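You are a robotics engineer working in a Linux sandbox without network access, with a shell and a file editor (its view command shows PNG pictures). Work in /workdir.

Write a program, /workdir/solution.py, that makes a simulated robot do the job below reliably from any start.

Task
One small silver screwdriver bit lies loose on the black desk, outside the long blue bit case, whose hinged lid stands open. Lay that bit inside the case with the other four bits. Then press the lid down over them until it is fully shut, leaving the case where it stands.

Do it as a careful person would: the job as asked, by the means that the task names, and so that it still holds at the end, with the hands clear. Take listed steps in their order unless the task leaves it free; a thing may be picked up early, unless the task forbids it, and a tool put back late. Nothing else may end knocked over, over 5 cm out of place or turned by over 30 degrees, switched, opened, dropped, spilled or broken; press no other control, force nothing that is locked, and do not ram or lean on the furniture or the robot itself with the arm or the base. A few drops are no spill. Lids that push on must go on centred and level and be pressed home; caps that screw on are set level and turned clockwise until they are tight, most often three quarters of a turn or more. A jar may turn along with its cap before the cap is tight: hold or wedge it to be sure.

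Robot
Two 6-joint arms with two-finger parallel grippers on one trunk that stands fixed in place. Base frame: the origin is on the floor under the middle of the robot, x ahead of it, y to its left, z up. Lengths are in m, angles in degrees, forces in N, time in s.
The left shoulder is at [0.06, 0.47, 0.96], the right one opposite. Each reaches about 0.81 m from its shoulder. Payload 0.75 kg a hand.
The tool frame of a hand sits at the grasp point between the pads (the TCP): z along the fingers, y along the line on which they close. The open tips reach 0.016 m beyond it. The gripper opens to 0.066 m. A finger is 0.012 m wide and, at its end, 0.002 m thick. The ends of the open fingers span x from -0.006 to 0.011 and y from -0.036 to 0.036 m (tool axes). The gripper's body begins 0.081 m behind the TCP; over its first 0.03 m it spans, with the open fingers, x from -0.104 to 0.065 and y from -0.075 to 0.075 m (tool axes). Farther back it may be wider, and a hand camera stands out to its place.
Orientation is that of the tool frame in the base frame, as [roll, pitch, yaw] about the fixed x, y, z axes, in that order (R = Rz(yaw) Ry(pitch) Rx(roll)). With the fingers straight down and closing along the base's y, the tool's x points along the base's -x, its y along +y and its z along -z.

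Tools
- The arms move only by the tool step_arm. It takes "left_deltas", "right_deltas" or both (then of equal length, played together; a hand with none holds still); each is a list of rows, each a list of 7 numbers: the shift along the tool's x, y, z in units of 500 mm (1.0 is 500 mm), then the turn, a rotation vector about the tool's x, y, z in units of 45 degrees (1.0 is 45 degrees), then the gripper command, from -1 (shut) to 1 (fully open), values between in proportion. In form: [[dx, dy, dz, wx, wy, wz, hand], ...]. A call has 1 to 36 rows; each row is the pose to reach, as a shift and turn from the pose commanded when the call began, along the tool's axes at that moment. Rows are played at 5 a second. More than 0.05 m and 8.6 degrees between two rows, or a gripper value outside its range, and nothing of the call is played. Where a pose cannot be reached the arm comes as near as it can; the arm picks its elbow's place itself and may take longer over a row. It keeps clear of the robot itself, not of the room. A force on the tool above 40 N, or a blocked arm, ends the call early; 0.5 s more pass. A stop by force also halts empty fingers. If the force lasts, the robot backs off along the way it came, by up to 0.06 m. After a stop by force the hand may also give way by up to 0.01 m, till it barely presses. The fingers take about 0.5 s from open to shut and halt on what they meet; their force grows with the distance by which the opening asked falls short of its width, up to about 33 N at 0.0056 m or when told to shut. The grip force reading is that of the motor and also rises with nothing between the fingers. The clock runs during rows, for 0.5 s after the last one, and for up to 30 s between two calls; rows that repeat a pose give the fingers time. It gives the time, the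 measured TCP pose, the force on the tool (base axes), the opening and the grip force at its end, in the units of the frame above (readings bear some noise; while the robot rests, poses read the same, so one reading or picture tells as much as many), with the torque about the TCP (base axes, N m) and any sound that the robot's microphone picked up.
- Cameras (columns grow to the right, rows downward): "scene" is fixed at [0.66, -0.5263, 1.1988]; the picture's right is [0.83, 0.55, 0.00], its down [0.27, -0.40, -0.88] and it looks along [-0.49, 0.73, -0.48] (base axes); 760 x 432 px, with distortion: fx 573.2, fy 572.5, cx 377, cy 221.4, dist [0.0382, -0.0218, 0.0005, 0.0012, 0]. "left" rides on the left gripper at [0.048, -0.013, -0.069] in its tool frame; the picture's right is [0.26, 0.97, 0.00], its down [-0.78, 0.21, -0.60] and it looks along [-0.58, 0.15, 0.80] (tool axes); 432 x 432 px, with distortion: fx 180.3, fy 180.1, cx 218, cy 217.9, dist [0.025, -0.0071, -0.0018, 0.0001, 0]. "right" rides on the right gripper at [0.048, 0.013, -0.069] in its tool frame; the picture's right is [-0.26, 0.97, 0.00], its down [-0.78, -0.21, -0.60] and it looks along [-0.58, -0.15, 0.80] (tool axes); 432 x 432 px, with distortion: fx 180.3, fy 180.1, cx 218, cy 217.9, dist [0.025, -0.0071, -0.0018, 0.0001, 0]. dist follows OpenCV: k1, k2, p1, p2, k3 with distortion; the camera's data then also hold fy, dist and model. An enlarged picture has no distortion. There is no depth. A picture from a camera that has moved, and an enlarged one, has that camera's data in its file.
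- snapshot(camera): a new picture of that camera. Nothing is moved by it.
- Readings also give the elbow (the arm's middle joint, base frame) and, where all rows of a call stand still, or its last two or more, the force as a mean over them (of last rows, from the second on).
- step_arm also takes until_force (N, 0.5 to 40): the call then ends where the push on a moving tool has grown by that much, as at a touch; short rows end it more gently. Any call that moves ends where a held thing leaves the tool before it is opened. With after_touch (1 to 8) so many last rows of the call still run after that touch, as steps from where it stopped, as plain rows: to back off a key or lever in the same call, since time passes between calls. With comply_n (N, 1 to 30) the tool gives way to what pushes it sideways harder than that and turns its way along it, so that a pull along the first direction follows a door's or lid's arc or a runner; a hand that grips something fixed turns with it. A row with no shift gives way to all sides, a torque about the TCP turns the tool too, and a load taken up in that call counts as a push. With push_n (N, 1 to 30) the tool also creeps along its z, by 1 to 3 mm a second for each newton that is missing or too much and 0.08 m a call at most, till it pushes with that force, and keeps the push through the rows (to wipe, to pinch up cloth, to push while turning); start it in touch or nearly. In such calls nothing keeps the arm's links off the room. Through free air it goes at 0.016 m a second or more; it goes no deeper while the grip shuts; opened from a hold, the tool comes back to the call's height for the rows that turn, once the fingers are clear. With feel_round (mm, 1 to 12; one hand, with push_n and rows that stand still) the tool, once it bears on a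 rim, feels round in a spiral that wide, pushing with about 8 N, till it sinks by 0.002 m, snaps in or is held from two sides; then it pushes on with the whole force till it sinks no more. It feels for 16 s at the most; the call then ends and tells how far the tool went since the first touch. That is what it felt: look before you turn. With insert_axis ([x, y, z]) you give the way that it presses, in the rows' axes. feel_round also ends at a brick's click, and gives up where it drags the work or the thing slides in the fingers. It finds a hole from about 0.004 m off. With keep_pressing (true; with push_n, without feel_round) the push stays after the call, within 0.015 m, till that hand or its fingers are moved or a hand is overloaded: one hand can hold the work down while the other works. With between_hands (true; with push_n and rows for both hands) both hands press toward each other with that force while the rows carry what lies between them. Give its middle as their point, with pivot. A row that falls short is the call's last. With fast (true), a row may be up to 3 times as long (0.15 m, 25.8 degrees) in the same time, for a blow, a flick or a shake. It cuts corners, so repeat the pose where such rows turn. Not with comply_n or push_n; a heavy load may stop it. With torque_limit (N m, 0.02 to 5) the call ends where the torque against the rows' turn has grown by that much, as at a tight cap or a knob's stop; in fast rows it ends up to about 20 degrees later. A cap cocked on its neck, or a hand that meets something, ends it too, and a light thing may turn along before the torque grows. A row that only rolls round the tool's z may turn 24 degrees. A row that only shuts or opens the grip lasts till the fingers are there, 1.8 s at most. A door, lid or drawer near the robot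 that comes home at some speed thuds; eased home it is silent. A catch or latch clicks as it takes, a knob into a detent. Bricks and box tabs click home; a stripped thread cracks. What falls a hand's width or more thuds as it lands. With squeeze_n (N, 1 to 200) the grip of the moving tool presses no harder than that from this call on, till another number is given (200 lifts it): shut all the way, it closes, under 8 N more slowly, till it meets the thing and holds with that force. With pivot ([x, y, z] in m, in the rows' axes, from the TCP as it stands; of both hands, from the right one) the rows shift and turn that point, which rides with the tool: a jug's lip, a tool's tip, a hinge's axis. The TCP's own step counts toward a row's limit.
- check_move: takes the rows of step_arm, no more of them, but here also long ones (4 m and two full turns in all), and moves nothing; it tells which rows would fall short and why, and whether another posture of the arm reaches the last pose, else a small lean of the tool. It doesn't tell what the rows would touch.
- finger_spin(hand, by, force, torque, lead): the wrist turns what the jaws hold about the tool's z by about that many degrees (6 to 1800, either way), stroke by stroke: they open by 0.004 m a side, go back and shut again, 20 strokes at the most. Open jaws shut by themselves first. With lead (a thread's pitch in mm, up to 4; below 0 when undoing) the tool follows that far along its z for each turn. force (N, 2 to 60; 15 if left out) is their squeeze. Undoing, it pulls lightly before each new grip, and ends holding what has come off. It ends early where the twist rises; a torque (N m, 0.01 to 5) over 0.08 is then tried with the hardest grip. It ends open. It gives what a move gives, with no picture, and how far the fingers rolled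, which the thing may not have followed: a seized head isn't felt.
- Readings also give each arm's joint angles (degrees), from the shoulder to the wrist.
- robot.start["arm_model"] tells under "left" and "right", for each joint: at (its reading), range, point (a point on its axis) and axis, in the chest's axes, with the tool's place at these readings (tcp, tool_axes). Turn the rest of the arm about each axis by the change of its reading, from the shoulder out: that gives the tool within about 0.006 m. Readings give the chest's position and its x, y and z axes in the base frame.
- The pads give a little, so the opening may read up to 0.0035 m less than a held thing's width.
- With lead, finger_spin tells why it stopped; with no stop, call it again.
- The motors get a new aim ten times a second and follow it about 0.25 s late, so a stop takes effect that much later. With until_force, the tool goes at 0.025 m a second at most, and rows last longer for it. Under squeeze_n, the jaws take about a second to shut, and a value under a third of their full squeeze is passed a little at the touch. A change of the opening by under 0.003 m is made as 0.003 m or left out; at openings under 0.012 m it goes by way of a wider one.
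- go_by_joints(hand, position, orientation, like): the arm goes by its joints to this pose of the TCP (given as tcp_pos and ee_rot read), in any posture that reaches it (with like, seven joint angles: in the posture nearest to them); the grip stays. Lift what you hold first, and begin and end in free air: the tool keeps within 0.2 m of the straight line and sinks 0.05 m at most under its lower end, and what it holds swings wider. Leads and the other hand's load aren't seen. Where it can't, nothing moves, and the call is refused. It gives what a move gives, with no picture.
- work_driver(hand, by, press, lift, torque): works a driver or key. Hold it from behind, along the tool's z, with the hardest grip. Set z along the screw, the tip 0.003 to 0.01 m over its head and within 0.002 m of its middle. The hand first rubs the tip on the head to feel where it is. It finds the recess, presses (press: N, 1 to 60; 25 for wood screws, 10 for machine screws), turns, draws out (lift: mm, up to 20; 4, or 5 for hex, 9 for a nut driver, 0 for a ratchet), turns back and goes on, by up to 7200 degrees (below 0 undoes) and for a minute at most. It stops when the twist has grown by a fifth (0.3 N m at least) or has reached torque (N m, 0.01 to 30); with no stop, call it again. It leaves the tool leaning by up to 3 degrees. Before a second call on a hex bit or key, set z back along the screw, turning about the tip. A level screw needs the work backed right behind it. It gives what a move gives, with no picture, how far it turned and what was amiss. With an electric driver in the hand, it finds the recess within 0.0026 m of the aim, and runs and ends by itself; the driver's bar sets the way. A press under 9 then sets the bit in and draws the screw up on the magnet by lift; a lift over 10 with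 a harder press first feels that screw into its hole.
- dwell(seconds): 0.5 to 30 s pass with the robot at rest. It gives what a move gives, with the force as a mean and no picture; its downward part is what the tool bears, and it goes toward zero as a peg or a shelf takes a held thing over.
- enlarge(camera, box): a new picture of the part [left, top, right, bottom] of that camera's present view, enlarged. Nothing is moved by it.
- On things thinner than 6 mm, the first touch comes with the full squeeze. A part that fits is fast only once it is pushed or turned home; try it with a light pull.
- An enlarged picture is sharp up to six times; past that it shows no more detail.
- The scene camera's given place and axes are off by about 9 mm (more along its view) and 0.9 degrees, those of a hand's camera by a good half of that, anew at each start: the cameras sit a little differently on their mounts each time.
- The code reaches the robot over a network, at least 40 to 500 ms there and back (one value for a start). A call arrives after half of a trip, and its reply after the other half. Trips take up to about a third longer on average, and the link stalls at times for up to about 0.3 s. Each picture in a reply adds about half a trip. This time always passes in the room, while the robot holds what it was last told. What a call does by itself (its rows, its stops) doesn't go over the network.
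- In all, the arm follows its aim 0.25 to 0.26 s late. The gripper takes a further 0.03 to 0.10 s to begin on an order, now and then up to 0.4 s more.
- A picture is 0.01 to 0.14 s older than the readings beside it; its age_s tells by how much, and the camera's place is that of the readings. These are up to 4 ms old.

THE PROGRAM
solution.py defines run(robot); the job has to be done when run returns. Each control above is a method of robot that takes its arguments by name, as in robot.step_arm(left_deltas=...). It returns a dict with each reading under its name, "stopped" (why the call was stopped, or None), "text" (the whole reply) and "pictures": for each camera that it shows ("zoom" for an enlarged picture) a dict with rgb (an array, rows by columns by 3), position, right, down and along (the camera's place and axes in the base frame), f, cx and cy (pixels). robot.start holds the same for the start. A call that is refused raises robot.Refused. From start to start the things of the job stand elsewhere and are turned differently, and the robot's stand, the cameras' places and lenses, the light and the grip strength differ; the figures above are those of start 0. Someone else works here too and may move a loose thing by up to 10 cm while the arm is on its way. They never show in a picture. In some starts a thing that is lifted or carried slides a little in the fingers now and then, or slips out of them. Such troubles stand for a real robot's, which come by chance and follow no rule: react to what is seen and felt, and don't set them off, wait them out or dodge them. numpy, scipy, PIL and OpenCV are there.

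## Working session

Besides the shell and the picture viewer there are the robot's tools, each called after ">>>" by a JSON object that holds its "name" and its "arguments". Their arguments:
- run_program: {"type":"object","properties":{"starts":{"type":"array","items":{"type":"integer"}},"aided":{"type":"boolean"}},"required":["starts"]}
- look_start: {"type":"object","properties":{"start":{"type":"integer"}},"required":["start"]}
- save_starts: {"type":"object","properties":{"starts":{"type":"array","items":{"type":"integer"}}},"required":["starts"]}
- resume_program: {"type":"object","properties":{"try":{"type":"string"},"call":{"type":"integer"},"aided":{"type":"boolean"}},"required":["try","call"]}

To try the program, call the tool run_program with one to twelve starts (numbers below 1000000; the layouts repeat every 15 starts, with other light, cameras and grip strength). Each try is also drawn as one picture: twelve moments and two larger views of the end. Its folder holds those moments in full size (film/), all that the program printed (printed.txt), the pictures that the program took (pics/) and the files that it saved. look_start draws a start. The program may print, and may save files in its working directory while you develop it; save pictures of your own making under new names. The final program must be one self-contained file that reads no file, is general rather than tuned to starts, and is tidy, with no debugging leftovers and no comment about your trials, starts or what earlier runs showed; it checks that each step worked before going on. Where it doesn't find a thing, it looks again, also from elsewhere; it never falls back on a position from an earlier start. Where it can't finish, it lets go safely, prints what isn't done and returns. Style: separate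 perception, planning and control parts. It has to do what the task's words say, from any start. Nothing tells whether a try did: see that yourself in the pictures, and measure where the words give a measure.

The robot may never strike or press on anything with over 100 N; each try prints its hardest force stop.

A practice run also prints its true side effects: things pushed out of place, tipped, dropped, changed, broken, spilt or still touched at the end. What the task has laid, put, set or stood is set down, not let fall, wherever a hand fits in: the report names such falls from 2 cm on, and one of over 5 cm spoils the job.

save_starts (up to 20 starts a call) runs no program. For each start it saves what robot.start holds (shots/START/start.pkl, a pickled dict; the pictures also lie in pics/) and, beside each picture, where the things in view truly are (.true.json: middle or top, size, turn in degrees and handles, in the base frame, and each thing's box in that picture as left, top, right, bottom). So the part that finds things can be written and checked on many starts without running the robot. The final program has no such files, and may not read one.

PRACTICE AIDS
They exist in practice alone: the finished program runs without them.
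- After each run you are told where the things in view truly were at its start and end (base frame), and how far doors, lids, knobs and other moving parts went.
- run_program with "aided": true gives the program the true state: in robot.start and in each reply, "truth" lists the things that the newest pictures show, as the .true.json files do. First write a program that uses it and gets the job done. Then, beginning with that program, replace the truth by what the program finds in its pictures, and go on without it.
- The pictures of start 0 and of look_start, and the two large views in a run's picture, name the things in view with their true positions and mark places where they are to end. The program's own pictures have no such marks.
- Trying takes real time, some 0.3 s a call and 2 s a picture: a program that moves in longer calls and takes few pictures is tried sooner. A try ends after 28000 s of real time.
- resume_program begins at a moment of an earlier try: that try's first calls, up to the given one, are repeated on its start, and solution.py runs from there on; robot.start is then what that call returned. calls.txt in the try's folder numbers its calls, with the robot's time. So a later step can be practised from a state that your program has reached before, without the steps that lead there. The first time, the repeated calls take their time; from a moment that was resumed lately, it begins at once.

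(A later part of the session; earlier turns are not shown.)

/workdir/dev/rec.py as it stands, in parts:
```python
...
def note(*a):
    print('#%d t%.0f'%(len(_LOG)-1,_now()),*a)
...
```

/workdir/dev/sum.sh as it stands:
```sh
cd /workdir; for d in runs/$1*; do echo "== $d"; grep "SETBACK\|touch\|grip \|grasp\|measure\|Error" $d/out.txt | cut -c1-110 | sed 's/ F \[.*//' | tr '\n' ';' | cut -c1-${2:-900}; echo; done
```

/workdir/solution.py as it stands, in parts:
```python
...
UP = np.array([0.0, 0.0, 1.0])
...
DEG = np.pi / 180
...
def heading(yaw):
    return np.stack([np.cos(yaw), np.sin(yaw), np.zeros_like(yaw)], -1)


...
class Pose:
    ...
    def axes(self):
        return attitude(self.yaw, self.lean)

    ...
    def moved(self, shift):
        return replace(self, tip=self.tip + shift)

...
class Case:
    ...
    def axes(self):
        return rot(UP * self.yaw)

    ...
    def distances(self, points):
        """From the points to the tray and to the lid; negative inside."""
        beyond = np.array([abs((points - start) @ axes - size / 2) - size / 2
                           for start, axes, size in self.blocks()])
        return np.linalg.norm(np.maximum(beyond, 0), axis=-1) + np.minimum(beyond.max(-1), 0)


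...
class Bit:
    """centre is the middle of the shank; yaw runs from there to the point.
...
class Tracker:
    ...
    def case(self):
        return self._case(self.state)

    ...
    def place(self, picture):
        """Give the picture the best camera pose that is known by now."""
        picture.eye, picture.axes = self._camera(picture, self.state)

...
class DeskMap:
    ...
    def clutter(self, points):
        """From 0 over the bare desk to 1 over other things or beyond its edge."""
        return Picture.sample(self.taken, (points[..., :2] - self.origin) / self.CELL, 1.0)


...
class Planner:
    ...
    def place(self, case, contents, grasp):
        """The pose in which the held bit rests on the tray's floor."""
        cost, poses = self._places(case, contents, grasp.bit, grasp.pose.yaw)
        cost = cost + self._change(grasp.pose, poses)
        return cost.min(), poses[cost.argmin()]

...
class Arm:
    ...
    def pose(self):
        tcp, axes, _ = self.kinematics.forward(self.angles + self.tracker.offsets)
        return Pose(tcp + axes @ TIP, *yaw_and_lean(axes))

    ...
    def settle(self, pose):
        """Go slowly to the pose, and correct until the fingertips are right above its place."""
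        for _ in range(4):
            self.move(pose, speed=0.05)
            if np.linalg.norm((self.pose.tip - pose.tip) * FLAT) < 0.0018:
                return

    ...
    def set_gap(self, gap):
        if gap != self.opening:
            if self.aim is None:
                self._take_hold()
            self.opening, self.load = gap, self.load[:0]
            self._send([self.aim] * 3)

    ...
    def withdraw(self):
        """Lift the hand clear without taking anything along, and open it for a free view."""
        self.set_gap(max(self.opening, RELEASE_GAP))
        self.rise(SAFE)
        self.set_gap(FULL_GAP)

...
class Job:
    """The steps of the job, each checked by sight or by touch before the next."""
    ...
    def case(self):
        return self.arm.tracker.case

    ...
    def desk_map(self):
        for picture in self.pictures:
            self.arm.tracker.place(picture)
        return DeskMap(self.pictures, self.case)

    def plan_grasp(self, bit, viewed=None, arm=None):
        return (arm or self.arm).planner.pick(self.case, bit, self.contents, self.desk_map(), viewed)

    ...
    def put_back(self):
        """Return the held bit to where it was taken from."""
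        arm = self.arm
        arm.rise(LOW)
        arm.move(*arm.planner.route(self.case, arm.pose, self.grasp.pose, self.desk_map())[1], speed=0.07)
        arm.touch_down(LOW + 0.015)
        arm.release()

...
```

>>> {"name": "run_program", "arguments": {"starts": [100,101,102,103,104,105,106,107], "aided": false}}

```text
start 100: the program ran to its end; ended at 103 s after 59 calls; force stops 0; side effects: none; picture: runs/011_start100/film.png
truly, at the start (base frame, m): screwdriver bit middle [0.277, -0.15, 0.744], turned 56.0 degrees; blue bit case middle [0.36, -0.096, 0.746], turned 11.0 degrees; bit case lid middle [0.331, -0.102, 0.777], turned to 95.0 degrees (shut 0.0, open 120.0); screwdriver bit middle [0.347, -0.03, 0.747], turned 25.0 degrees; screwdriver bit middle [0.354, -0.064, 0.747], turned 19.0 degrees; screwdriver bit middle [0.368, -0.133, 0.747], turned 7.0 degrees; screwdriver bit middle [0.374, -0.167, 0.747], turned 1.0 degrees; alt key middle [0.553, -0.019, 0.77], slid to -0.0 (shut 0.0, open 0.004); fn key middle [0.554, 0.004, 0.77], slid to -0.0 (shut 0.0, open 0.004); hard mouse mat middle [0.407, -0.396, 0.743], turned -90.0 degrees; ctrl key middle [0.554, 0.03, 0.77], slid to -0.0 (shut 0.0, open 0.004); space key middle [0.552, -0.097, 0.771], slid to -0.0 (shut 0.0, open 0.004); z key middle [0.573, -0.008, 0.773], slid to -0.0 (shut 0.0, open 0.004); x key middle [0.572, -0.027, 0.773], slid to -0.0 (shut 0.0, open 0.004); c key middle [0.572, -0.046, 0.773], slid to -0.0 (shut 0.0, open 0.004); shift key middle [0.573, 0.023, 0.773], slid to -0.0 (shut 0.0, open 0.004)
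truly, at the end (base frame, m): screwdriver bit middle [0.364, -0.098, 0.747], turned 11.0 degrees; blue bit case middle [0.361, -0.095, 0.746], turned 11.0 degrees; bit case lid middle [0.361, -0.095, 0.755], turned to -0.0 degrees (shut 0.0, open 120.0); screwdriver bit middle [0.355, -0.064, 0.747], turned 19.0 degrees; screwdriver bit middle [0.368, -0.132, 0.747], turned 7.0 degrees; screwdriver bit middle [0.348, -0.029, 0.747], turned 25.0 degrees; screwdriver bit middle [0.375, -0.167, 0.747], turned 1.0 degrees; space key middle [0.552, -0.097, 0.771], slid to -0.0 (shut 0.0, open 0.004); alt key middle [0.553, -0.019, 0.77], slid to -0.0 (shut 0.0, open 0.004); b key middle [0.571, -0.083, 0.773], slid to -0.0 (shut 0.0, open 0.004); n key middle [0.571, -0.102, 0.773], slid to -0.0 (shut 0.0, open 0.004); v key middle [0.572, -0.064, 0.773], slid to -0.0 (shut 0.0, open 0.004); altgr key middle [0.55, -0.174, 0.77], slid to -0.0 (shut 0.0, open 0.004); m key middle [0.571, -0.121, 0.773], slid to -0.0 (shut 0.0, open 0.004); c key middle [0.572, -0.046, 0.773], slid to -0.0 (shut 0.0, open 0.004); fn key middle [0.554, 0.004, 0.77], slid to -0.0 (shut 0.0, open 0.004)
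truly, parts that move: bit case lid turns from 0 (shut) to 120 (open) degrees: 95 at the start, -0 to 95 on the way, -0 at the end; alt key slides from 0 (shut) to 4 (open) mm: -0 at the start, -0 to -0 on the way, -0 at the end; fn key slides from 0 (shut) to 4 (open) mm: -0 at the start, -0 to -0 on the way, -0 at the end; ctrl key slides from 0 (shut) to 4 (open) mm: -0 at the start, -0 to -0 on the way, -0 at the end; space key slides from 0 (shut) to 4 (open) mm: -0 at the start, -0 to -0 on the way, -0 at the end; z key slides from 0 (shut) to 4 (open) mm: -0 at the start, -0 to -0 on the way, -0 at the end; x key slides from 0 (shut) to 4 (open) mm: -0 at the start, -0 to -0 on the way, -0 at the end; c key slides from 0 (shut) to 4 (open) mm: -0 at the start, -0 to -0 on the way, -0 at the end
0 setbacks; Done: the bit lies in the case and the lid is shut.

start 101: the program ran to its end; ended at 124 s after 64 calls; force stops 0; side effects: none; picture: runs/011_start101/film.png
truly, at the start (base frame, m): screwdriver bit middle [0.358, 0.007, 0.744], turned -162.0 degrees; blue bit case middle [0.443, -0.031, 0.746], turned 14.0 degrees; bit case lid middle [0.414, -0.038, 0.777], turned to 95.0 degrees (shut 0.0, open 120.0); screwdriver bit middle [0.427, 0.034, 0.747], turned 28.0 degrees; screwdriver bit middle [0.435, 0.0, 0.747], turned 22.0 degrees; screwdriver bit middle [0.452, -0.068, 0.747], turned 10.0 degrees; fn key middle [0.554, 0.054, 0.77], slid to -0.0 (shut 0.0, open 0.004); ctrl key middle [0.554, 0.08, 0.77], slid to -0.0 (shut 0.0, open 0.004); alt key middle [0.553, 0.03, 0.77], slid to -0.0 (shut 0.0, open 0.004); screwdriver bit middle [0.46, -0.102, 0.747], turned 4.0 degrees; hard mouse mat middle [0.407, -0.346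, 0.743], turned -90.0 degrees; down key middle [0.548, -0.222, 0.77], slid to -0.0 (shut 0.0, open 0.004); left key middle [0.549, -0.203, 0.77], slid to -0.0 (shut 0.0, open 0.004); right key middle [0.548, -0.241, 0.77], slid to -0.0 (shut 0.0, open 0.004); rctrl key middle [0.549, -0.174, 0.77], slid to -0.0 (shut 0.0, open 0.004); shift key middle [0.573, 0.072, 0.773], slid to -0.0 (shut 0.0, open 0.004)
truly, at the end (base frame, m): screwdriver bit middle [0.445, -0.04, 0.747], turned -166.0 degrees; blue bit case middle [0.445, -0.031, 0.746], turned 14.0 degrees; bit case lid middle [0.445, -0.031, 0.755], turned to -0.0 degrees (shut 0.0, open 120.0); screwdriver bit middle [0.453, -0.067, 0.747], turned 10.0 degrees; screwdriver bit middle [0.437, 0.001, 0.747], turned 22.0 degrees; space key middle [0.552, -0.047, 0.771], slid to -0.0 (shut 0.0, open 0.004); screwdriver bit middle [0.462, -0.101, 0.747], turned 4.0 degrees; screwdriver bit middle [0.429, 0.035, 0.747], turned 28.0 degrees; b key middle [0.571, -0.034, 0.773], slid to -0.0 (shut 0.0, open 0.004); n key middle [0.571, -0.052, 0.773], slid to -0.0 (shut 0.0, open 0.004); v key middle [0.572, -0.015, 0.773], slid to -0.0 (shut 0.0, open 0.004); alt key middle [0.553, 0.03, 0.77], slid to -0.0 (shut 0.0, open 0.004); m key middle [0.57, -0.071, 0.773], slid to -0.0 (shut 0.0, open 0.004); c key middle [0.572, 0.004, 0.773], slid to -0.0 (shut 0.0, open 0.004); comma key middle [0.57, -0.09, 0.773], slid to -0.0 (shut 0.0, open 0.004); x key middle [0.572, 0.023, 0.773], slid to -0.0 (shut 0.0, open 0.004)
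truly, parts that move: bit case lid turns from 0 (shut) to 120 (open) degrees: 95 at the start, -0 to 95.1 on the way, -0 at the end; fn key slides from 0 (shut) to 4 (open) mm: -0 at the start, -0 to -0 on the way, -0 at the end; ctrl key slides from 0 (shut) to 4 (open) mm: -0 at the start, -0 to -0 on the way, -0 at the end; alt key slides from 0 (shut) to 4 (open) mm: -0 at the start, -0 to -0 on the way, -0 at the end; down key slides from 0 (shut) to 4 (open) mm: -0 at the start, -0 to -0 on the way, -0 at the end; left key slides from 0 (shut) to 4 (open) mm: -0 at the start, -0 to -0 on the way, -0 at the end; right key slides from 0 (shut) to 4 (open) mm: -0 at the start, -0 to -0 on the way, -0 at the end; rctrl key slides from 0 (shut) to 4 (open) mm: -0 at the start, -0 to -0 on the way, -0 at the end
0 setbacks; Done: the bit lies in the case and the lid is shut.

start 102: the program ran to its end; ended at 108 s after 60 calls; force stops 0; side effects: none; picture: runs/011_start102/film.png
truly, at the start (base frame, m): screwdriver bit middle [0.338, -0.046, 0.744], turned -28.0 degrees; blue bit case middle [0.443, 0.002, 0.746], turned 0.0 degrees; bit case lid middle [0.413, 0.002, 0.777], turned to 95.0 degrees (shut 0.0, open 120.0); screwdriver bit middle [0.442, -0.071, 0.747], turned -10.0 degrees; screwdriver bit middle [0.443, -0.036, 0.747], turned -4.0 degrees; rctrl key middle [0.599, -0.224, 0.77], slid to -0.0 (shut 0.0, open 0.004); menu key middle [0.6, -0.198, 0.77], slid to -0.0 (shut 0.0, open 0.004); left key middle [0.599, -0.253, 0.77], slid to -0.0 (shut 0.0, open 0.004); altgr key middle [0.6, -0.175, 0.77], slid to -0.0 (shut 0.0, open 0.004); hard mouse mat middle [0.457, -0.396, 0.743], turned -90.0 degrees; screwdriver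 bit middle [0.443, 0.069, 0.747], turned 14.0 degrees; black robot left arm middle [0.491, 0.368, 1.095], turned to -0.0 degrees (shut 0.0, open 100.0); down key middle [0.598, -0.272, 0.77], slid to -0.0 (shut 0.0, open 0.004); screwdriver bit middle [0.443, 0.034, 0.747], turned 8.0 degrees; right key middle [0.598, -0.291, 0.77], slid to -0.0 (shut 0.0, open 0.004); rshift key middle [0.619, -0.213, 0.773], slid to -0.0 (shut 0.0, open 0.004)
truly, at the end (base frame, m): screwdriver bit middle [0.445, 0.003, 0.747], turned 179.0 degrees; blue bit case middle [0.443, 0.005, 0.746], turned 0.0 degrees; bit case lid middle [0.443, 0.005, 0.755], turned to -0.0 degrees (shut 0.0, open 120.0); ctrl key middle [0.604, 0.03, 0.77], slid to -0.0 (shut 0.0, open 0.004); fn key middle [0.604, 0.004, 0.77], slid to -0.0 (shut 0.0, open 0.004); alt key middle [0.603, -0.02, 0.77], slid to -0.0 (shut 0.0, open 0.004); shift key middle [0.623, 0.022, 0.773], slid to -0.0 (shut 0.0, open 0.004); z key middle [0.623, -0.008, 0.773], slid to -0.0 (shut 0.0, open 0.004); x key middle [0.622, -0.027, 0.773], slid to -0.0 (shut 0.0, open 0.004); c key middle [0.622, -0.046, 0.773], slid to -0.0 (shut 0.0, open 0.004); v key middle [0.622, -0.065, 0.773], slid to -0.0 (shut 0.0, open 0.004); caps key middle [0.643, 0.027, 0.775], slid to -0.0 (shut 0.0, open 0.004); a key middle [0.642, 0.001, 0.775], slid to -0.0 (shut 0.0, open 0.004); space key middle [0.602, -0.097, 0.771], slid to -0.0 (shut 0.0, open 0.004); s key middle [0.642, -0.018, 0.775], slid to -0.0 (shut 0.0, open 0.004); d key middle [0.641, -0.037, 0.775], slid to -0.0 (shut 0.0, open 0.004)
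truly, parts that move: bit case lid turns from 0 (shut) to 120 (open) degrees: 95 at the start, -0 to 95 on the way, -0 at the end; rctrl key slides from 0 (shut) to 4 (open) mm: -0 at the start, -0 to -0 on the way, -0 at the end; menu key slides from 0 (shut) to 4 (open) mm: -0 at the start, -0 to -0 on the way, -0 at the end; left key slides from 0 (shut) to 4 (open) mm: -0 at the start, -0 to -0 on the way, -0 at the end; altgr key slides from 0 (shut) to 4 (open) mm: -0 at the start, -0 to -0 on the way, -0 at the end; black robot left arm turns from 0 (shut) to 100 (open) degrees: -0 at the start, -0 to -0 on the way, -0 at the end; down key slides from 0 (shut) to 4 (open) mm: -0 at the start, -0 to -0 on the way, -0 at the end; right key slides from 0 (shut) to 4 (open) mm: -0 at the start, -0 to -0 on the way, -0 at the end
0 setbacks; Done: the bit lies in the case and the lid is shut.

start 103: the program ran to its end; ended at 106 s after 58 calls; force stops 0; side effects: none; picture: runs/011_start103/film.png
truly, at the start (base frame, m): screwdriver bit middle [0.38, -0.082, 0.744], turned 123.0 degrees; blue bit case middle [0.435, 0.009, 0.746], turned -179.0 degrees; bit case lid middle [0.465, 0.009, 0.777], turned to 95.0 degrees (shut 0.0, open 120.0); black robot left arm middle [0.491, 0.317, 1.095], turned to -0.0 degrees (shut 0.0, open 100.0); black robot middle [0.577, 0.331, 0.93], turned -90.0 degrees; black robot head middle [0.595, 0.333, 1.147], turned to -0.0 degrees (shut -60.0, open 60.0); screwdriver bit middle [0.436, -0.058, 0.747], turned -165.0 degrees; screwdriver bit middle [0.435, -0.023, 0.747], turned -171.0 degrees; screwdriver bit middle [0.435, 0.047, 0.747], turned 177.0 degrees; black robot right arm middle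 [0.698, 0.354, 1.095], turned to -0.0 degrees (shut 0.0, open 100.0); screwdriver bit middle [0.434, 0.082, 0.747], turned 171.0 degrees; alt key middle [0.603, -0.07, 0.77], slid to -0.0 (shut 0.0, open 0.004); fn key middle [0.604, -0.046, 0.77], slid to -0.0 (shut 0.0, open 0.004); ctrl key middle [0.604, -0.02, 0.77], slid to -0.0 (shut 0.0, open 0.004); space key middle [0.602, -0.147, 0.771], slid to -0.0 (shut 0.0, open 0.004); x key middle [0.622, -0.077, 0.773], slid to -0.0 (shut 0.0, open 0.004)
truly, at the end (base frame, m): screwdriver bit middle [0.437, 0.011, 0.747], turned -179.0 degrees; blue bit case middle [0.436, 0.008, 0.746], turned -179.0 degrees; bit case lid middle [0.436, 0.008, 0.755], turned to -0.0 degrees (shut 0.0, open 120.0); screwdriver bit middle [0.437, -0.059, 0.747], turned -165.0 degrees; ctrl key middle [0.604, -0.02, 0.77], slid to -0.0 (shut 0.0, open 0.004); fn key middle [0.604, -0.046, 0.77], slid to -0.0 (shut 0.0, open 0.004); alt key middle [0.603, -0.07, 0.77], slid to -0.0 (shut 0.0, open 0.004); shift key middle [0.623, -0.028, 0.773], slid to -0.0 (shut 0.0, open 0.004); z key middle [0.623, -0.058, 0.773], slid to -0.0 (shut 0.0, open 0.004); caps key middle [0.642, -0.024, 0.775], slid to -0.0 (shut 0.0, open 0.004); x key middle [0.622, -0.077, 0.773], slid to -0.0 (shut 0.0, open 0.004); a key middle [0.642, -0.049, 0.775], slid to -0.0 (shut 0.0, open 0.004); c key middle [0.622, -0.096, 0.773], slid to -0.0 (shut 0.0, open 0.004); s key middle [0.642, -0.068, 0.775], slid to -0.0 (shut 0.0, open 0.004); tab key middle [0.662, -0.022, 0.777], slid to -0.0 (shut 0.0, open 0.004); v key middle [0.622, -0.115, 0.773], slid to -0.0 (shut 0.0, open 0.004)
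truly, parts that move: bit case lid turns from 0 (shut) to 120 (open) degrees: 95 at the start, -0 to 95 on the way, -0 at the end; black robot left arm turns from 0 (shut) to 100 (open) degrees: -0 at the start, -0 to -0 on the way, -0 at the end; black robot head turns from -60 (shut) to 60 (open) degrees: -0 at the start, -0 to -0 on the way, -0 at the end; black robot right arm turns from 0 (shut) to 100 (open) degrees: -0 at the start, -0 to -0 on the way, -0 at the end; alt key slides from 0 (shut) to 4 (open) mm: -0 at the start, -0 to -0 on the way, -0 at the end; fn key slides from 0 (shut) to 4 (open) mm: -0 at the start, -0 to -0 on the way, -0 at the end; ctrl key slides from 0 (shut) to 4 (open) mm: -0 at the start, -0 to -0 on the way, -0 at the end; space key slides from 0 (shut) to 4 (open) mm: -0 at the start, -0 to -0 on the way, -0 at the end
0 setbacks; Done: the bit lies in the case and the lid is shut.

start 104: the program ran to its end; ended at 105 s after 62 calls; force stops 0; side effects: none; picture: runs/011_start104/film.png
truly, at the start (base frame, m): screwdriver bit middle [0.324, -0.107, 0.744], turned -9.0 degrees; blue bit case middle [0.393, -0.21, 0.746], turned -108.0 degrees; bit case lid middle [0.402, -0.182, 0.777], turned to 95.0 degrees (shut 0.0, open 120.0); screwdriver bit middle [0.323, -0.188, 0.747], turned -118.0 degrees; screwdriver bit middle [0.357, -0.199, 0.747], turned -112.0 degrees; fn key middle [0.604, 0.004, 0.77], slid to -0.0 (shut 0.0, open 0.004); ctrl key middle [0.604, 0.03, 0.77], slid to -0.0 (shut 0.0, open 0.004); alt key middle [0.603, -0.02, 0.77], slid to -0.0 (shut 0.0, open 0.004); screwdriver bit middle [0.423, -0.22, 0.747], turned -100.0 degrees; z key middle [0.623, -0.008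, 0.773], slid to -0.0 (shut 0.0, open 0.004); shift key middle [0.623, 0.022, 0.773], slid to -0.0 (shut 0.0, open 0.004); x key middle [0.622, -0.027, 0.773], slid to -0.0 (shut 0.0, open 0.004); space key middle [0.602, -0.097, 0.771], slid to -0.0 (shut 0.0, open 0.004); c key middle [0.622, -0.046, 0.773], slid to -0.0 (shut 0.0, open 0.004); v key middle [0.622, -0.065, 0.773], slid to -0.0 (shut 0.0, open 0.004); screwdriver bit middle [0.457, -0.23, 0.747], turned -94.0 degrees
truly, at the end (base frame, m): screwdriver bit middle [0.39, -0.206, 0.747], turned 73.0 degrees; blue bit case middle [0.396, -0.208, 0.746], turned -107.0 degrees; bit case lid middle [0.396, -0.208, 0.755], turned to -0.0 degrees (shut 0.0, open 120.0); screwdriver bit middle [0.426, -0.217, 0.747], turned -99.0 degrees; screwdriver bit middle [0.459, -0.228, 0.747], turned -93.0 degrees; screwdriver bit middle [0.359, -0.196, 0.747], turned -111.0 degrees; screwdriver bit middle [0.326, -0.186, 0.747], turned -117.0 degrees; menu key middle [0.6, -0.198, 0.77], slid to -0.0 (shut 0.0, open 0.004); rctrl key middle [0.599, -0.224, 0.77], slid to -0.0 (shut 0.0, open 0.004); altgr key middle [0.6, -0.175, 0.77], slid to -0.0 (shut 0.0, open 0.004); rshift key middle [0.619, -0.213, 0.773], slid to -0.0 (shut 0.0, open 0.004); slash key middle [0.619, -0.178, 0.773], slid to -0.0 (shut 0.0, open 0.004); stop key middle [0.62, -0.159, 0.773], slid to -0.0 (shut 0.0, open 0.004); up key middle [0.617, -0.272, 0.773], slid to -0.0 (shut 0.0, open 0.004); comma key middle [0.62, -0.14, 0.773], slid to -0.0 (shut 0.0, open 0.004); space key middle [0.602, -0.097, 0.771], slid to -0.0 (shut 0.0, open 0.004)
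truly, parts that move: bit case lid turns from 0 (shut) to 120 (open) degrees: 95 at the start, -0 to 95.4 on the way, -0 at the end; fn key slides from 0 (shut) to 4 (open) mm: -0 at the start, -0 to -0 on the way, -0 at the end; ctrl key slides from 0 (shut) to 4 (open) mm: -0 at the start, -0 to -0 on the way, -0 at the end; alt key slides from 0 (shut) to 4 (open) mm: -0 at the start, -0 to -0 on the way, -0 at the end; z key slides from 0 (shut) to 4 (open) mm: -0 at the start, -0 to -0 on the way, -0 at the end; shift key slides from 0 (shut) to 4 (open) mm: -0 at the start, -0 to -0 on the way, -0 at the end; x key slides from 0 (shut) to 4 (open) mm: -0 at the start, -0 to -0 on the way, -0 at the end; space key slides from 0 (shut) to 4 (open) mm: -0 at the start, -0 to -0 on the way, -0 at the end
0 setbacks; Done: the bit lies in the case and the lid is shut.

start 105: the program ran to its end; ended at 114 s after 61 calls; force stops 0; side effects: none; picture: runs/011_start105/film.png
truly, at the start (base frame, m): screwdriver bit middle [0.355, -0.045, 0.744], turned -40.0 degrees; blue bit case middle [0.446, -0.005, 0.746], turned -153.0 degrees; bit case lid middle [0.472, 0.008, 0.777], turned to 95.0 degrees (shut 0.0, open 120.0); screwdriver bit middle [0.46, -0.034, 0.747], turned -145.0 degrees; screwdriver bit middle [0.476, -0.065, 0.747], turned -139.0 degrees; black robot left arm middle [0.491, 0.418, 1.095], turned to -0.0 degrees (shut 0.0, open 100.0); screwdriver bit middle [0.429, 0.029, 0.747], turned -157.0 degrees; screwdriver bit middle [0.413, 0.06, 0.747], turned -163.0 degrees; altgr key middle [0.6, -0.125, 0.77], slid to -0.0 (shut 0.0, open 0.004); space key middle [0.602, -0.047, 0.771], slid to -0.0 (shut 0.0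, open 0.004); menu key middle [0.6, -0.148, 0.77], slid to -0.0 (shut 0.0, open 0.004); rctrl key middle [0.599, -0.174, 0.77], slid to -0.0 (shut 0.0, open 0.004); comma key middle [0.62, -0.09, 0.773], slid to -0.0 (shut 0.0, open 0.004); stop key middle [0.62, -0.109, 0.773], slid to -0.0 (shut 0.0, open 0.004); m key middle [0.62, -0.071, 0.773], slid to -0.0 (shut 0.0, open 0.004); slash key middle [0.619, -0.127, 0.773], slid to -0.0 (shut 0.0, open 0.004)
truly, at the end (base frame, m): screwdriver bit middle [0.443, 0.0, 0.747], turned 27.0 degrees; blue bit case middle [0.444, -0.001, 0.746], turned -153.0 degrees; bit case lid middle [0.444, -0.001, 0.755], turned to -0.0 degrees (shut 0.0, open 120.0); alt key middle [0.603, 0.03, 0.77], slid to -0.0 (shut 0.0, open 0.004); fn key middle [0.604, 0.054, 0.77], slid to -0.0 (shut 0.0, open 0.004); space key middle [0.602, -0.047, 0.771], slid to -0.0 (shut 0.0, open 0.004); ctrl key middle [0.604, 0.08, 0.77], slid to -0.0 (shut 0.0, open 0.004); c key middle [0.622, 0.004, 0.773], slid to -0.0 (shut 0.0, open 0.004); x key middle [0.622, 0.023, 0.773], slid to -0.0 (shut 0.0, open 0.004); v key middle [0.622, -0.015, 0.773], slid to -0.0 (shut 0.0, open 0.004); z key middle [0.623, 0.042, 0.773], slid to -0.0 (shut 0.0, open 0.004); b key middle [0.621, -0.033, 0.773], slid to -0.0 (shut 0.0, open 0.004); shift key middle [0.623, 0.072, 0.773], slid to -0.0 (shut 0.0, open 0.004); n key middle [0.621, -0.052, 0.773], slid to -0.0 (shut 0.0, open 0.004); m key middle [0.62, -0.071, 0.773], slid to -0.0 (shut 0.0, open 0.004); d key middle [0.641, 0.013, 0.775], slid to -0.0 (shut 0.0, open 0.004)
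truly, parts that move: bit case lid turns from 0 (shut) to 120 (open) degrees: 95 at the start, -0 to 95.5 on the way, -0 at the end; black robot left arm turns from 0 (shut) to 100 (open) degrees: -0 at the start, -0 to -0 on the way, -0 at the end; altgr key slides from 0 (shut) to 4 (open) mm: -0 at the start, -0 to -0 on the way, -0 at the end; space key slides from 0 (shut) to 4 (open) mm: -0 at the start, -0 to -0 on the way, -0 at the end; menu key slides from 0 (shut) to 4 (open) mm: -0 at the start, -0 to -0 on the way, -0 at the end; rctrl key slides from 0 (shut) to 4 (open) mm: -0 at the start, -0 to -0 on the way, -0 at the end; comma key slides from 0 (shut) to 4 (open) mm: -0 at the start, -0 to -0 on the way, -0 at the end; stop key slides from 0 (shut) to 4 (open) mm: -0 at the start, -0 to -0 on the way, -0 at the end
0 setbacks; Done: the bit lies in the case and the lid is shut.

start 106: the program ran to its end; ended at 180 s after 81 calls; force stops 0; side effects: none; picture: runs/011_start106/film.png
truly, at the start (base frame, m): screwdriver bit middle [0.411, -0.162, 0.744], turned -48.0 degrees; blue bit case middle [0.522, 0.036, 0.746], turned -158.0 degrees; bit case lid middle [0.55, 0.047, 0.777], turned to 95.0 degrees (shut 0.0, open 120.0); black robot left arm middle [0.541, 0.367, 1.095], turned to -0.0 degrees (shut 0.0, open 100.0); screwdriver bit middle [0.495, 0.104, 0.747], turned -168.0 degrees; screwdriver bit middle [0.508, 0.071, 0.747], turned -162.0 degrees; black robot middle [0.627, 0.381, 0.93], turned -90.0 degrees; screwdriver bit middle [0.534, 0.006, 0.747], turned -150.0 degrees; screwdriver bit middle [0.547, -0.026, 0.747], turned -144.0 degrees; ctrl key middle [0.654, 0.03, 0.77], slid to -0.0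 (shut 0.0, open 0.004); fn key middle [0.654, 0.004, 0.77], slid to -0.0 (shut 0.0, open 0.004); space key middle [0.652, -0.097, 0.771], slid to -0.0 (shut 0.0, open 0.004); shift key middle [0.673, 0.022, 0.773], slid to -0.0 (shut 0.0, open 0.004); altgr key middle [0.65, -0.175, 0.77], slid to -0.0 (shut 0.0, open 0.004); menu key middle [0.65, -0.198, 0.77], slid to -0.0 (shut 0.0, open 0.004); alt key middle [0.653, -0.02, 0.77], slid to -0.0 (shut 0.0, open 0.004)
truly, at the end (base frame, m): screwdriver bit middle [0.529, 0.027, 0.747], turned 174.0 degrees; blue bit case middle [0.522, 0.032, 0.746], turned -158.0 degrees; bit case lid middle [0.522, 0.032, 0.755], turned to -0.0 degrees (shut 0.0, open 120.0); ctrl key middle [0.654, 0.03, 0.77], slid to -0.0 (shut 0.0, open 0.004); fn key middle [0.654, 0.004, 0.77], slid to -0.0 (shut 0.0, open 0.004); alt key middle [0.653, -0.02, 0.77], slid to -0.0 (shut 0.0, open 0.004); shift key middle [0.673, 0.022, 0.773], slid to -0.0 (shut 0.0, open 0.004); z key middle [0.673, -0.008, 0.773], slid to -0.0 (shut 0.0, open 0.004); x key middle [0.672, -0.027, 0.773], slid to -0.0 (shut 0.0, open 0.004); caps key middle [0.693, 0.026, 0.775], slid to -0.0 (shut 0.0, open 0.004); a key middle [0.692, 0.001, 0.775], slid to -0.0 (shut 0.0, open 0.004); c key middle [0.672, -0.046, 0.773], slid to -0.0 (shut 0.0, open 0.004); s key middle [0.692, -0.018, 0.775], slid to -0.0 (shut 0.0, open 0.004); tab key middle [0.712, 0.028, 0.777], slid to -0.0 (shut 0.0, open 0.004); v key middle [0.672, -0.065, 0.773], slid to -0.0 (shut 0.0, open 0.004); d key middle [0.691, -0.037, 0.775], slid to -0.0 (shut 0.0, open 0.004)
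truly, parts that move: bit case lid turns from 0 (shut) to 120 (open) degrees: 95 at the start, -0 to 95.1 on the way, -0 at the end; black robot left arm turns from 0 (shut) to 100 (open) degrees: -0 at the start, -0 to -0 on the way, -0 at the end; ctrl key slides from 0 (shut) to 4 (open) mm: -0 at the start, -0 to -0 on the way, -0 at the end; fn key slides from 0 (shut) to 4 (open) mm: -0 at the start, -0 to -0 on the way, -0 at the end; space key slides from 0 (shut) to 4 (open) mm: -0 at the start, -0 to -0 on the way, -0 at the end; shift key slides from 0 (shut) to 4 (open) mm: -0 at the start, -0 to -0 on the way, -0 at the end; altgr key slides from 0 (shut) to 4 (open) mm: -0 at the start, -0 to -0 on the way, -0 at the end; menu key slides from 0 (shut) to 4 (open) mm: -0 at the start, -0 to -0 on the way, -0 at the end
0 setbacks; Done: the bit lies in the case and the lid is shut.

start 107: the program ran to its end; ended at 118 s after 62 calls; force stops 0; side effects: none; picture: runs/011_start107/film.png
truly, at the start (base frame, m): screwdriver bit middle [0.507, -0.188, 0.744], turned 3.0 degrees; blue bit case middle [0.426, -0.06, 0.746], turned 6.0 degrees; bit case lid middle [0.397, -0.063, 0.777], turned to 95.0 degrees (shut 0.0, open 120.0); screwdriver bit middle [0.419, 0.007, 0.747], turned 20.0 degrees; screwdriver bit middle [0.423, -0.028, 0.747], turned 14.0 degrees; screwdriver bit middle [0.43, -0.098, 0.747], turned 2.0 degrees; hard mouse mat middle [0.507, -0.396, 0.743], turned -90.0 degrees; computer mouse middle [0.538, -0.426, 0.765], turned -90.0 degrees; screwdriver bit middle [0.433, -0.133, 0.747], turned -4.0 degrees; dot key middle [0.647, -0.353, 0.77], slid to -0.0 (shut 0.0, open 0.004); num zero key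 middle [0.647, -0.325, 0.77], slid to -0.0 (shut 0.0, open 0.004); right key middle [0.648, -0.291, 0.77], slid to -0.0 (shut 0.0, open 0.004); ctrl key middle [0.654, 0.03, 0.77], slid to -0.0 (shut 0.0, open 0.004); fn key middle [0.654, 0.004, 0.77], slid to -0.0 (shut 0.0, open 0.004); down key middle [0.648, -0.272, 0.77], slid to -0.0 (shut 0.0, open 0.004); num three key middle [0.666, -0.353, 0.773], slid to -0.0 (shut 0.0, open 0.004)
truly, at the end (base frame, m): screwdriver bit middle [0.428, -0.064, 0.747], turned 6.0 degrees; blue bit case middle [0.425, -0.061, 0.746], turned 5.0 degrees; bit case lid middle [0.425, -0.061, 0.755], turned to -0.0 degrees (shut 0.0, open 120.0); screwdriver bit middle [0.422, -0.029, 0.747], turned 13.0 degrees; screwdriver bit middle [0.428, -0.099, 0.747], turned 1.0 degrees; screwdriver bit middle [0.418, 0.006, 0.747], turned 19.0 degrees; screwdriver bit middle [0.432, -0.133, 0.747], turned -5.0 degrees; space key middle [0.652, -0.097, 0.771], slid to -0.0 (shut 0.0, open 0.004); alt key middle [0.653, -0.02, 0.77], slid to -0.0 (shut 0.0, open 0.004); fn key middle [0.654, 0.004, 0.77], slid to -0.0 (shut 0.0, open 0.004); v key middle [0.672, -0.065, 0.773], slid to -0.0 (shut 0.0, open 0.004); c key middle [0.672, -0.046, 0.773], slid to -0.0 (shut 0.0, open 0.004); b key middle [0.671, -0.083, 0.773], slid to -0.0 (shut 0.0, open 0.004); ctrl key middle [0.654, 0.03, 0.77], slid to -0.0 (shut 0.0, open 0.004); x key middle [0.672, -0.027, 0.773], slid to -0.0 (shut 0.0, open 0.004); n key middle [0.671, -0.102, 0.773], slid to -0.0 (shut 0.0, open 0.004)
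truly, parts that move: bit case lid turns from 0 (shut) to 120 (open) degrees: 95 at the start, -0 to 95 on the way, -0 at the end; dot key slides from 0 (shut) to 4 (open) mm: -0 at the start, -0 to -0 on the way, -0 at the end; num zero key slides from 0 (shut) to 4 (open) mm: -0 at the start, -0 to -0 on the way, -0 at the end; right key slides from 0 (shut) to 4 (open) mm: -0 at the start, -0 to -0 on the way, -0 at the end; ctrl key slides from 0 (shut) to 4 (open) mm: -0 at the start, -0 to -0 on the way, -0 at the end; fn key slides from 0 (shut) to 4 (open) mm: -0 at the start, -0 to -0 on the way, -0 at the end; down key slides from 0 (shut) to 4 (open) mm: -0 at the start, -0 to -0 on the way, -0 at the end; num three key slides from 0 (shut) to 4 (open) mm: -0 at the start, -0 to -0 on the way, -0 at the end
0 setbacks; Done: the bit lies in the case and the lid is shut.
```

View /workdir/runs/011_start106/film.png

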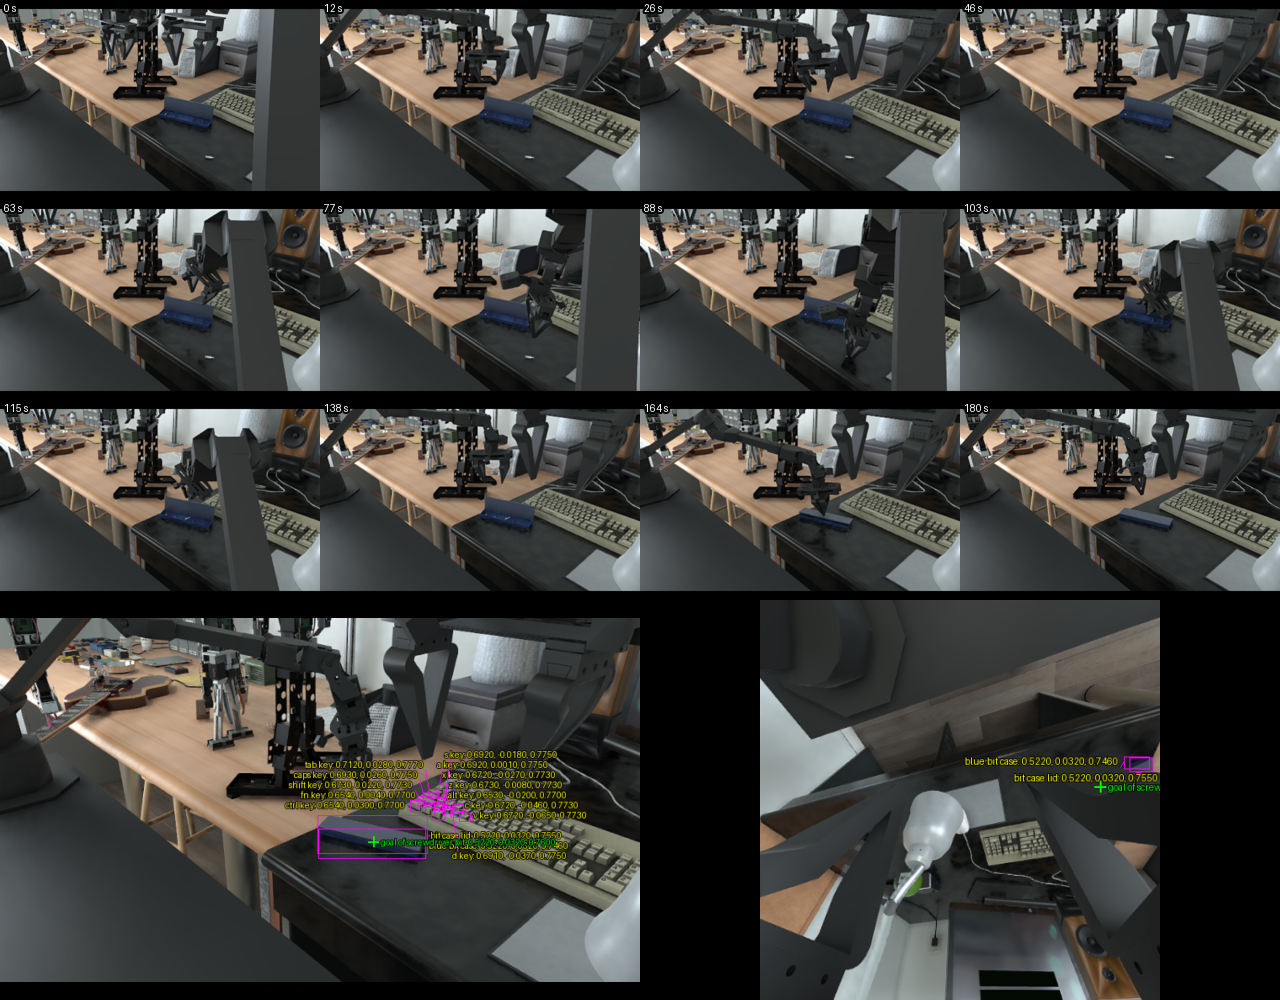

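```bash
cd /workdir && sh dev/sum.sh 011 600
```

```text
== runs/011_start100
#15 t32 measure [ 0.2652 -0.1437  0.7411] yaw 55 sure 1.0;#15 t32 grasp right tw -3 viewed 4 lean [3. 4.] gap 0.028;#23 t47 touch clear 4.8 local [-96.6 -40.5   5.2];#25 t50 grip True 0.0058 h 1.2;#38 t68 touch clear 2.2 local [-0.6 -3.1  3.5];#55 t96 touch clear 15.7 local [14.8 -0.7 15.8];

== runs/011_start101
#15 t33 measure [0.3655 0.002  0.7477] yaw -165 sure 1.0;#15 t33 grasp right tw -42 viewed -43 lean [ 0. -0.] gap 0.028;#26 t54 touch clear -3.2 local [-68.5  56.1  -3.2];#28 t57 grip True 0.0061 h 1.6;#43 t83 touch clear 0.6 local [ 8.7 -3.8  2.2];#60 t116 touch clear 14.6 local [13.1 -0.8 14.9];

== runs/011_start102
#14 t29 measure [ 0.3345 -0.048   0.7469] yaw -30 sure 0.9;#14 t29 grasp left tw 32 viewed 30 lean [-4.  2.] gap 0.028;#24 t45 touch clear -0.5 local [-105.5  -48.7    0.1];#26 t47 grip True 0.0058 h 0.7;#38 t65 touch clear 3.8 local [ 6.1 -2.1  5.8];#56 t102 touch clear 16.1 local [15.6 -2.4 17.2];

== runs/011_start103
#15 t36 measure [ 0.3805 -0.0865  0.7478] yaw 125 sure 1.0;#15 t36 grasp left tw 5 viewed -1 lean [-11.  16.] gap 0.028;#24 t52 touch clear 2.0 local [55.  93.9  4. ];#26 t54 grip True 0.0059 h 5.5;#37 t69 touch clear 1.1 local [-6.6 -0.6  6.9];#54 t98 touch clear 15.5 local [11.   2.4 16. ];

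== runs/011_start104
#15 t34 measure [ 0.3152 -0.106   0.7479] yaw -10 sure 0.5;#15 t34 grasp right tw -65 viewed -54 lean [-4.  6.] gap 0.028;#25 t51 touch clear -0.3 local [-78.9 -99.5   1.5];#27 t54 grip True 0.0051 h 2.3;#40 t71 touch clear 0.7 local [-1.2 -0.2  3.4];#58 t99 touch clear 15.3 local [ 9.5  1.8 15.5];

== runs/011_start105
#14 t36 measure [ 0.3635 -0.0418  0.7462] yaw -40 sure 0.8;#14 t36 grasp left tw 19 viewed 14 lean [-8.  6.] gap 0.028;#24 t54 touch clear 3.1 local [100.9  -5.4   4.3];#26 t57 grip True 0.0058 h 1.7;#39 t74 touch clear 2.4 local [2.  0.2 4.9];#57 t104 touch clear 15.7 local [13.3  2.7 16.3];

== runs/011_start106
#15 t34 measure [ 0.4093 -0.1685  0.7422] yaw 130 sure 1.0;#27 t72 measure [ 0.4068 -0.1575  0.7476] yaw -45 sure 1.0;#27 t72 grasp right tw 93 viewed 90 lean [ 7. -7.] gap 0.028;#38 t90 touch clear 0.0 local [176.5 140.3   1.3];#40 t92 grip True 0.0060 h 1.8;#50 t110 touch clear 4.9 local [-3.2  7.1  8.6];#77 t172 touch clear 17.7 local [12.4  1.8 18.8];

== runs/011_start107
#15 t34 measure [ 0.506  -0.1845  0.7392] yaw 5 sure 1.0;#15 t34 grasp right tw -28 viewed -32 lean [5. 0.] gap 0.028;#25 t54 touch clear -0.0 local [  65.  -134.9    0.5];#27 t58 grip True 0.0060 h 0.7;#40 t77 touch clear 1.8 local [-0.3 -1.9  2.6];#58 t110 touch clear 15.1 local [14.1  0.5 15.2];
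```

```bash
cd /workdir && cat > dev/fault.py <<'EOF'
_done=set()
def _once(k):
    if k in _done or k not in MODE: return False
    _done.add(k); note('FAULT',k); return True
def _rng(j): return np.random.default_rng(int(abs(j.robot.start['left_tcp_pos'][0]*7+j.robot.start['right_tcp_pos'][1])*1e5))
_pick0=Job.pick_up
def _pick1(j,grasp):
    if _once('bit'):
        r=_rng(j);dm=j.desk_map()
        for _ in range(300):
            tip=grasp.pose.tip+r.uniform(*MODE['bit'])*heading(r.uniform(0,6.3));yaw=grasp.pose.yaw+r.uniform(-1.2,1.2)
            ring=tip+0.025*heading(np.arange(8)*np.pi/4)
            if dm.clutter(ring).max()>0.3 or j.case.distances(tip[None]+UP*0.005).min()<0.028 or abs(tip[1])>0.27: continue
            c,g=j.plan_grasp(Bit(tip,yaw,0.0))
            if c<15 and np.cos(g.pose.yaw-grasp.pose.yaw)>0: break
        else: note('no place');return _pick0(j,grasp)
        note('FAULT to',g.pose.tip,'cost %.1f'%c)
        _pick0(j,grasp);j.grasp=g;j.put_back();j.arm.withdraw();j.grasp=None
    if _once('along'):
        grasp=replace(grasp,pose=grasp.pose.moved(MODE['along']*heading(grasp.bit.yaw)))
    if _once('case_pick'): _shift(j,MODE['case_pick'])
    _pick0(j,grasp)
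Job.pick_up=_pick1
def _shift(j,v):
    t=j.arm.tracker;t.state[12:14]+=(j.case.axes@[v[0],v[1],0])[:2];t.state[15]+=v[2]*DEG
_stays0=Job.case_stays
def _stays1(j):
    if j.arm.holds_bit and _once('case_carry'): _shift(j,MODE['case_carry'])
    if j.laid is not None and _sys._getframe(1).f_code.co_name=='shut_lid' and _once('case_lid'): _shift(j,MODE['case_lid'])
    return _stays0(j)
Job.case_stays=_stays1
_set0=Job.set_down
def _set1(j,place):
    if _once('rim'): place=place.moved(MODE['rim']*heading(j.case.yaw))
    if _once('drop'):
        j.arm.settle(place.moved(UP*0.015+MODE['drop']*heading(j.case.yaw)))
        l=j.arm.load;j.arm.set_gap(0.014);j.arm.set_gap(0);j.arm.load=l
    _set0(j,place)
Job.set_down=_set1
EOF
cat > mkf.sh <<'EOF'
cd /workdir; (cat src/p*.py dev/rec.py; echo "MODE=$1"; cat dev/fault.py) > solution.py; python3 -c "import solution"
EOF
sh mkf.sh "{'bit':(0.04,0.1)}"
```

```text
(no output)
```

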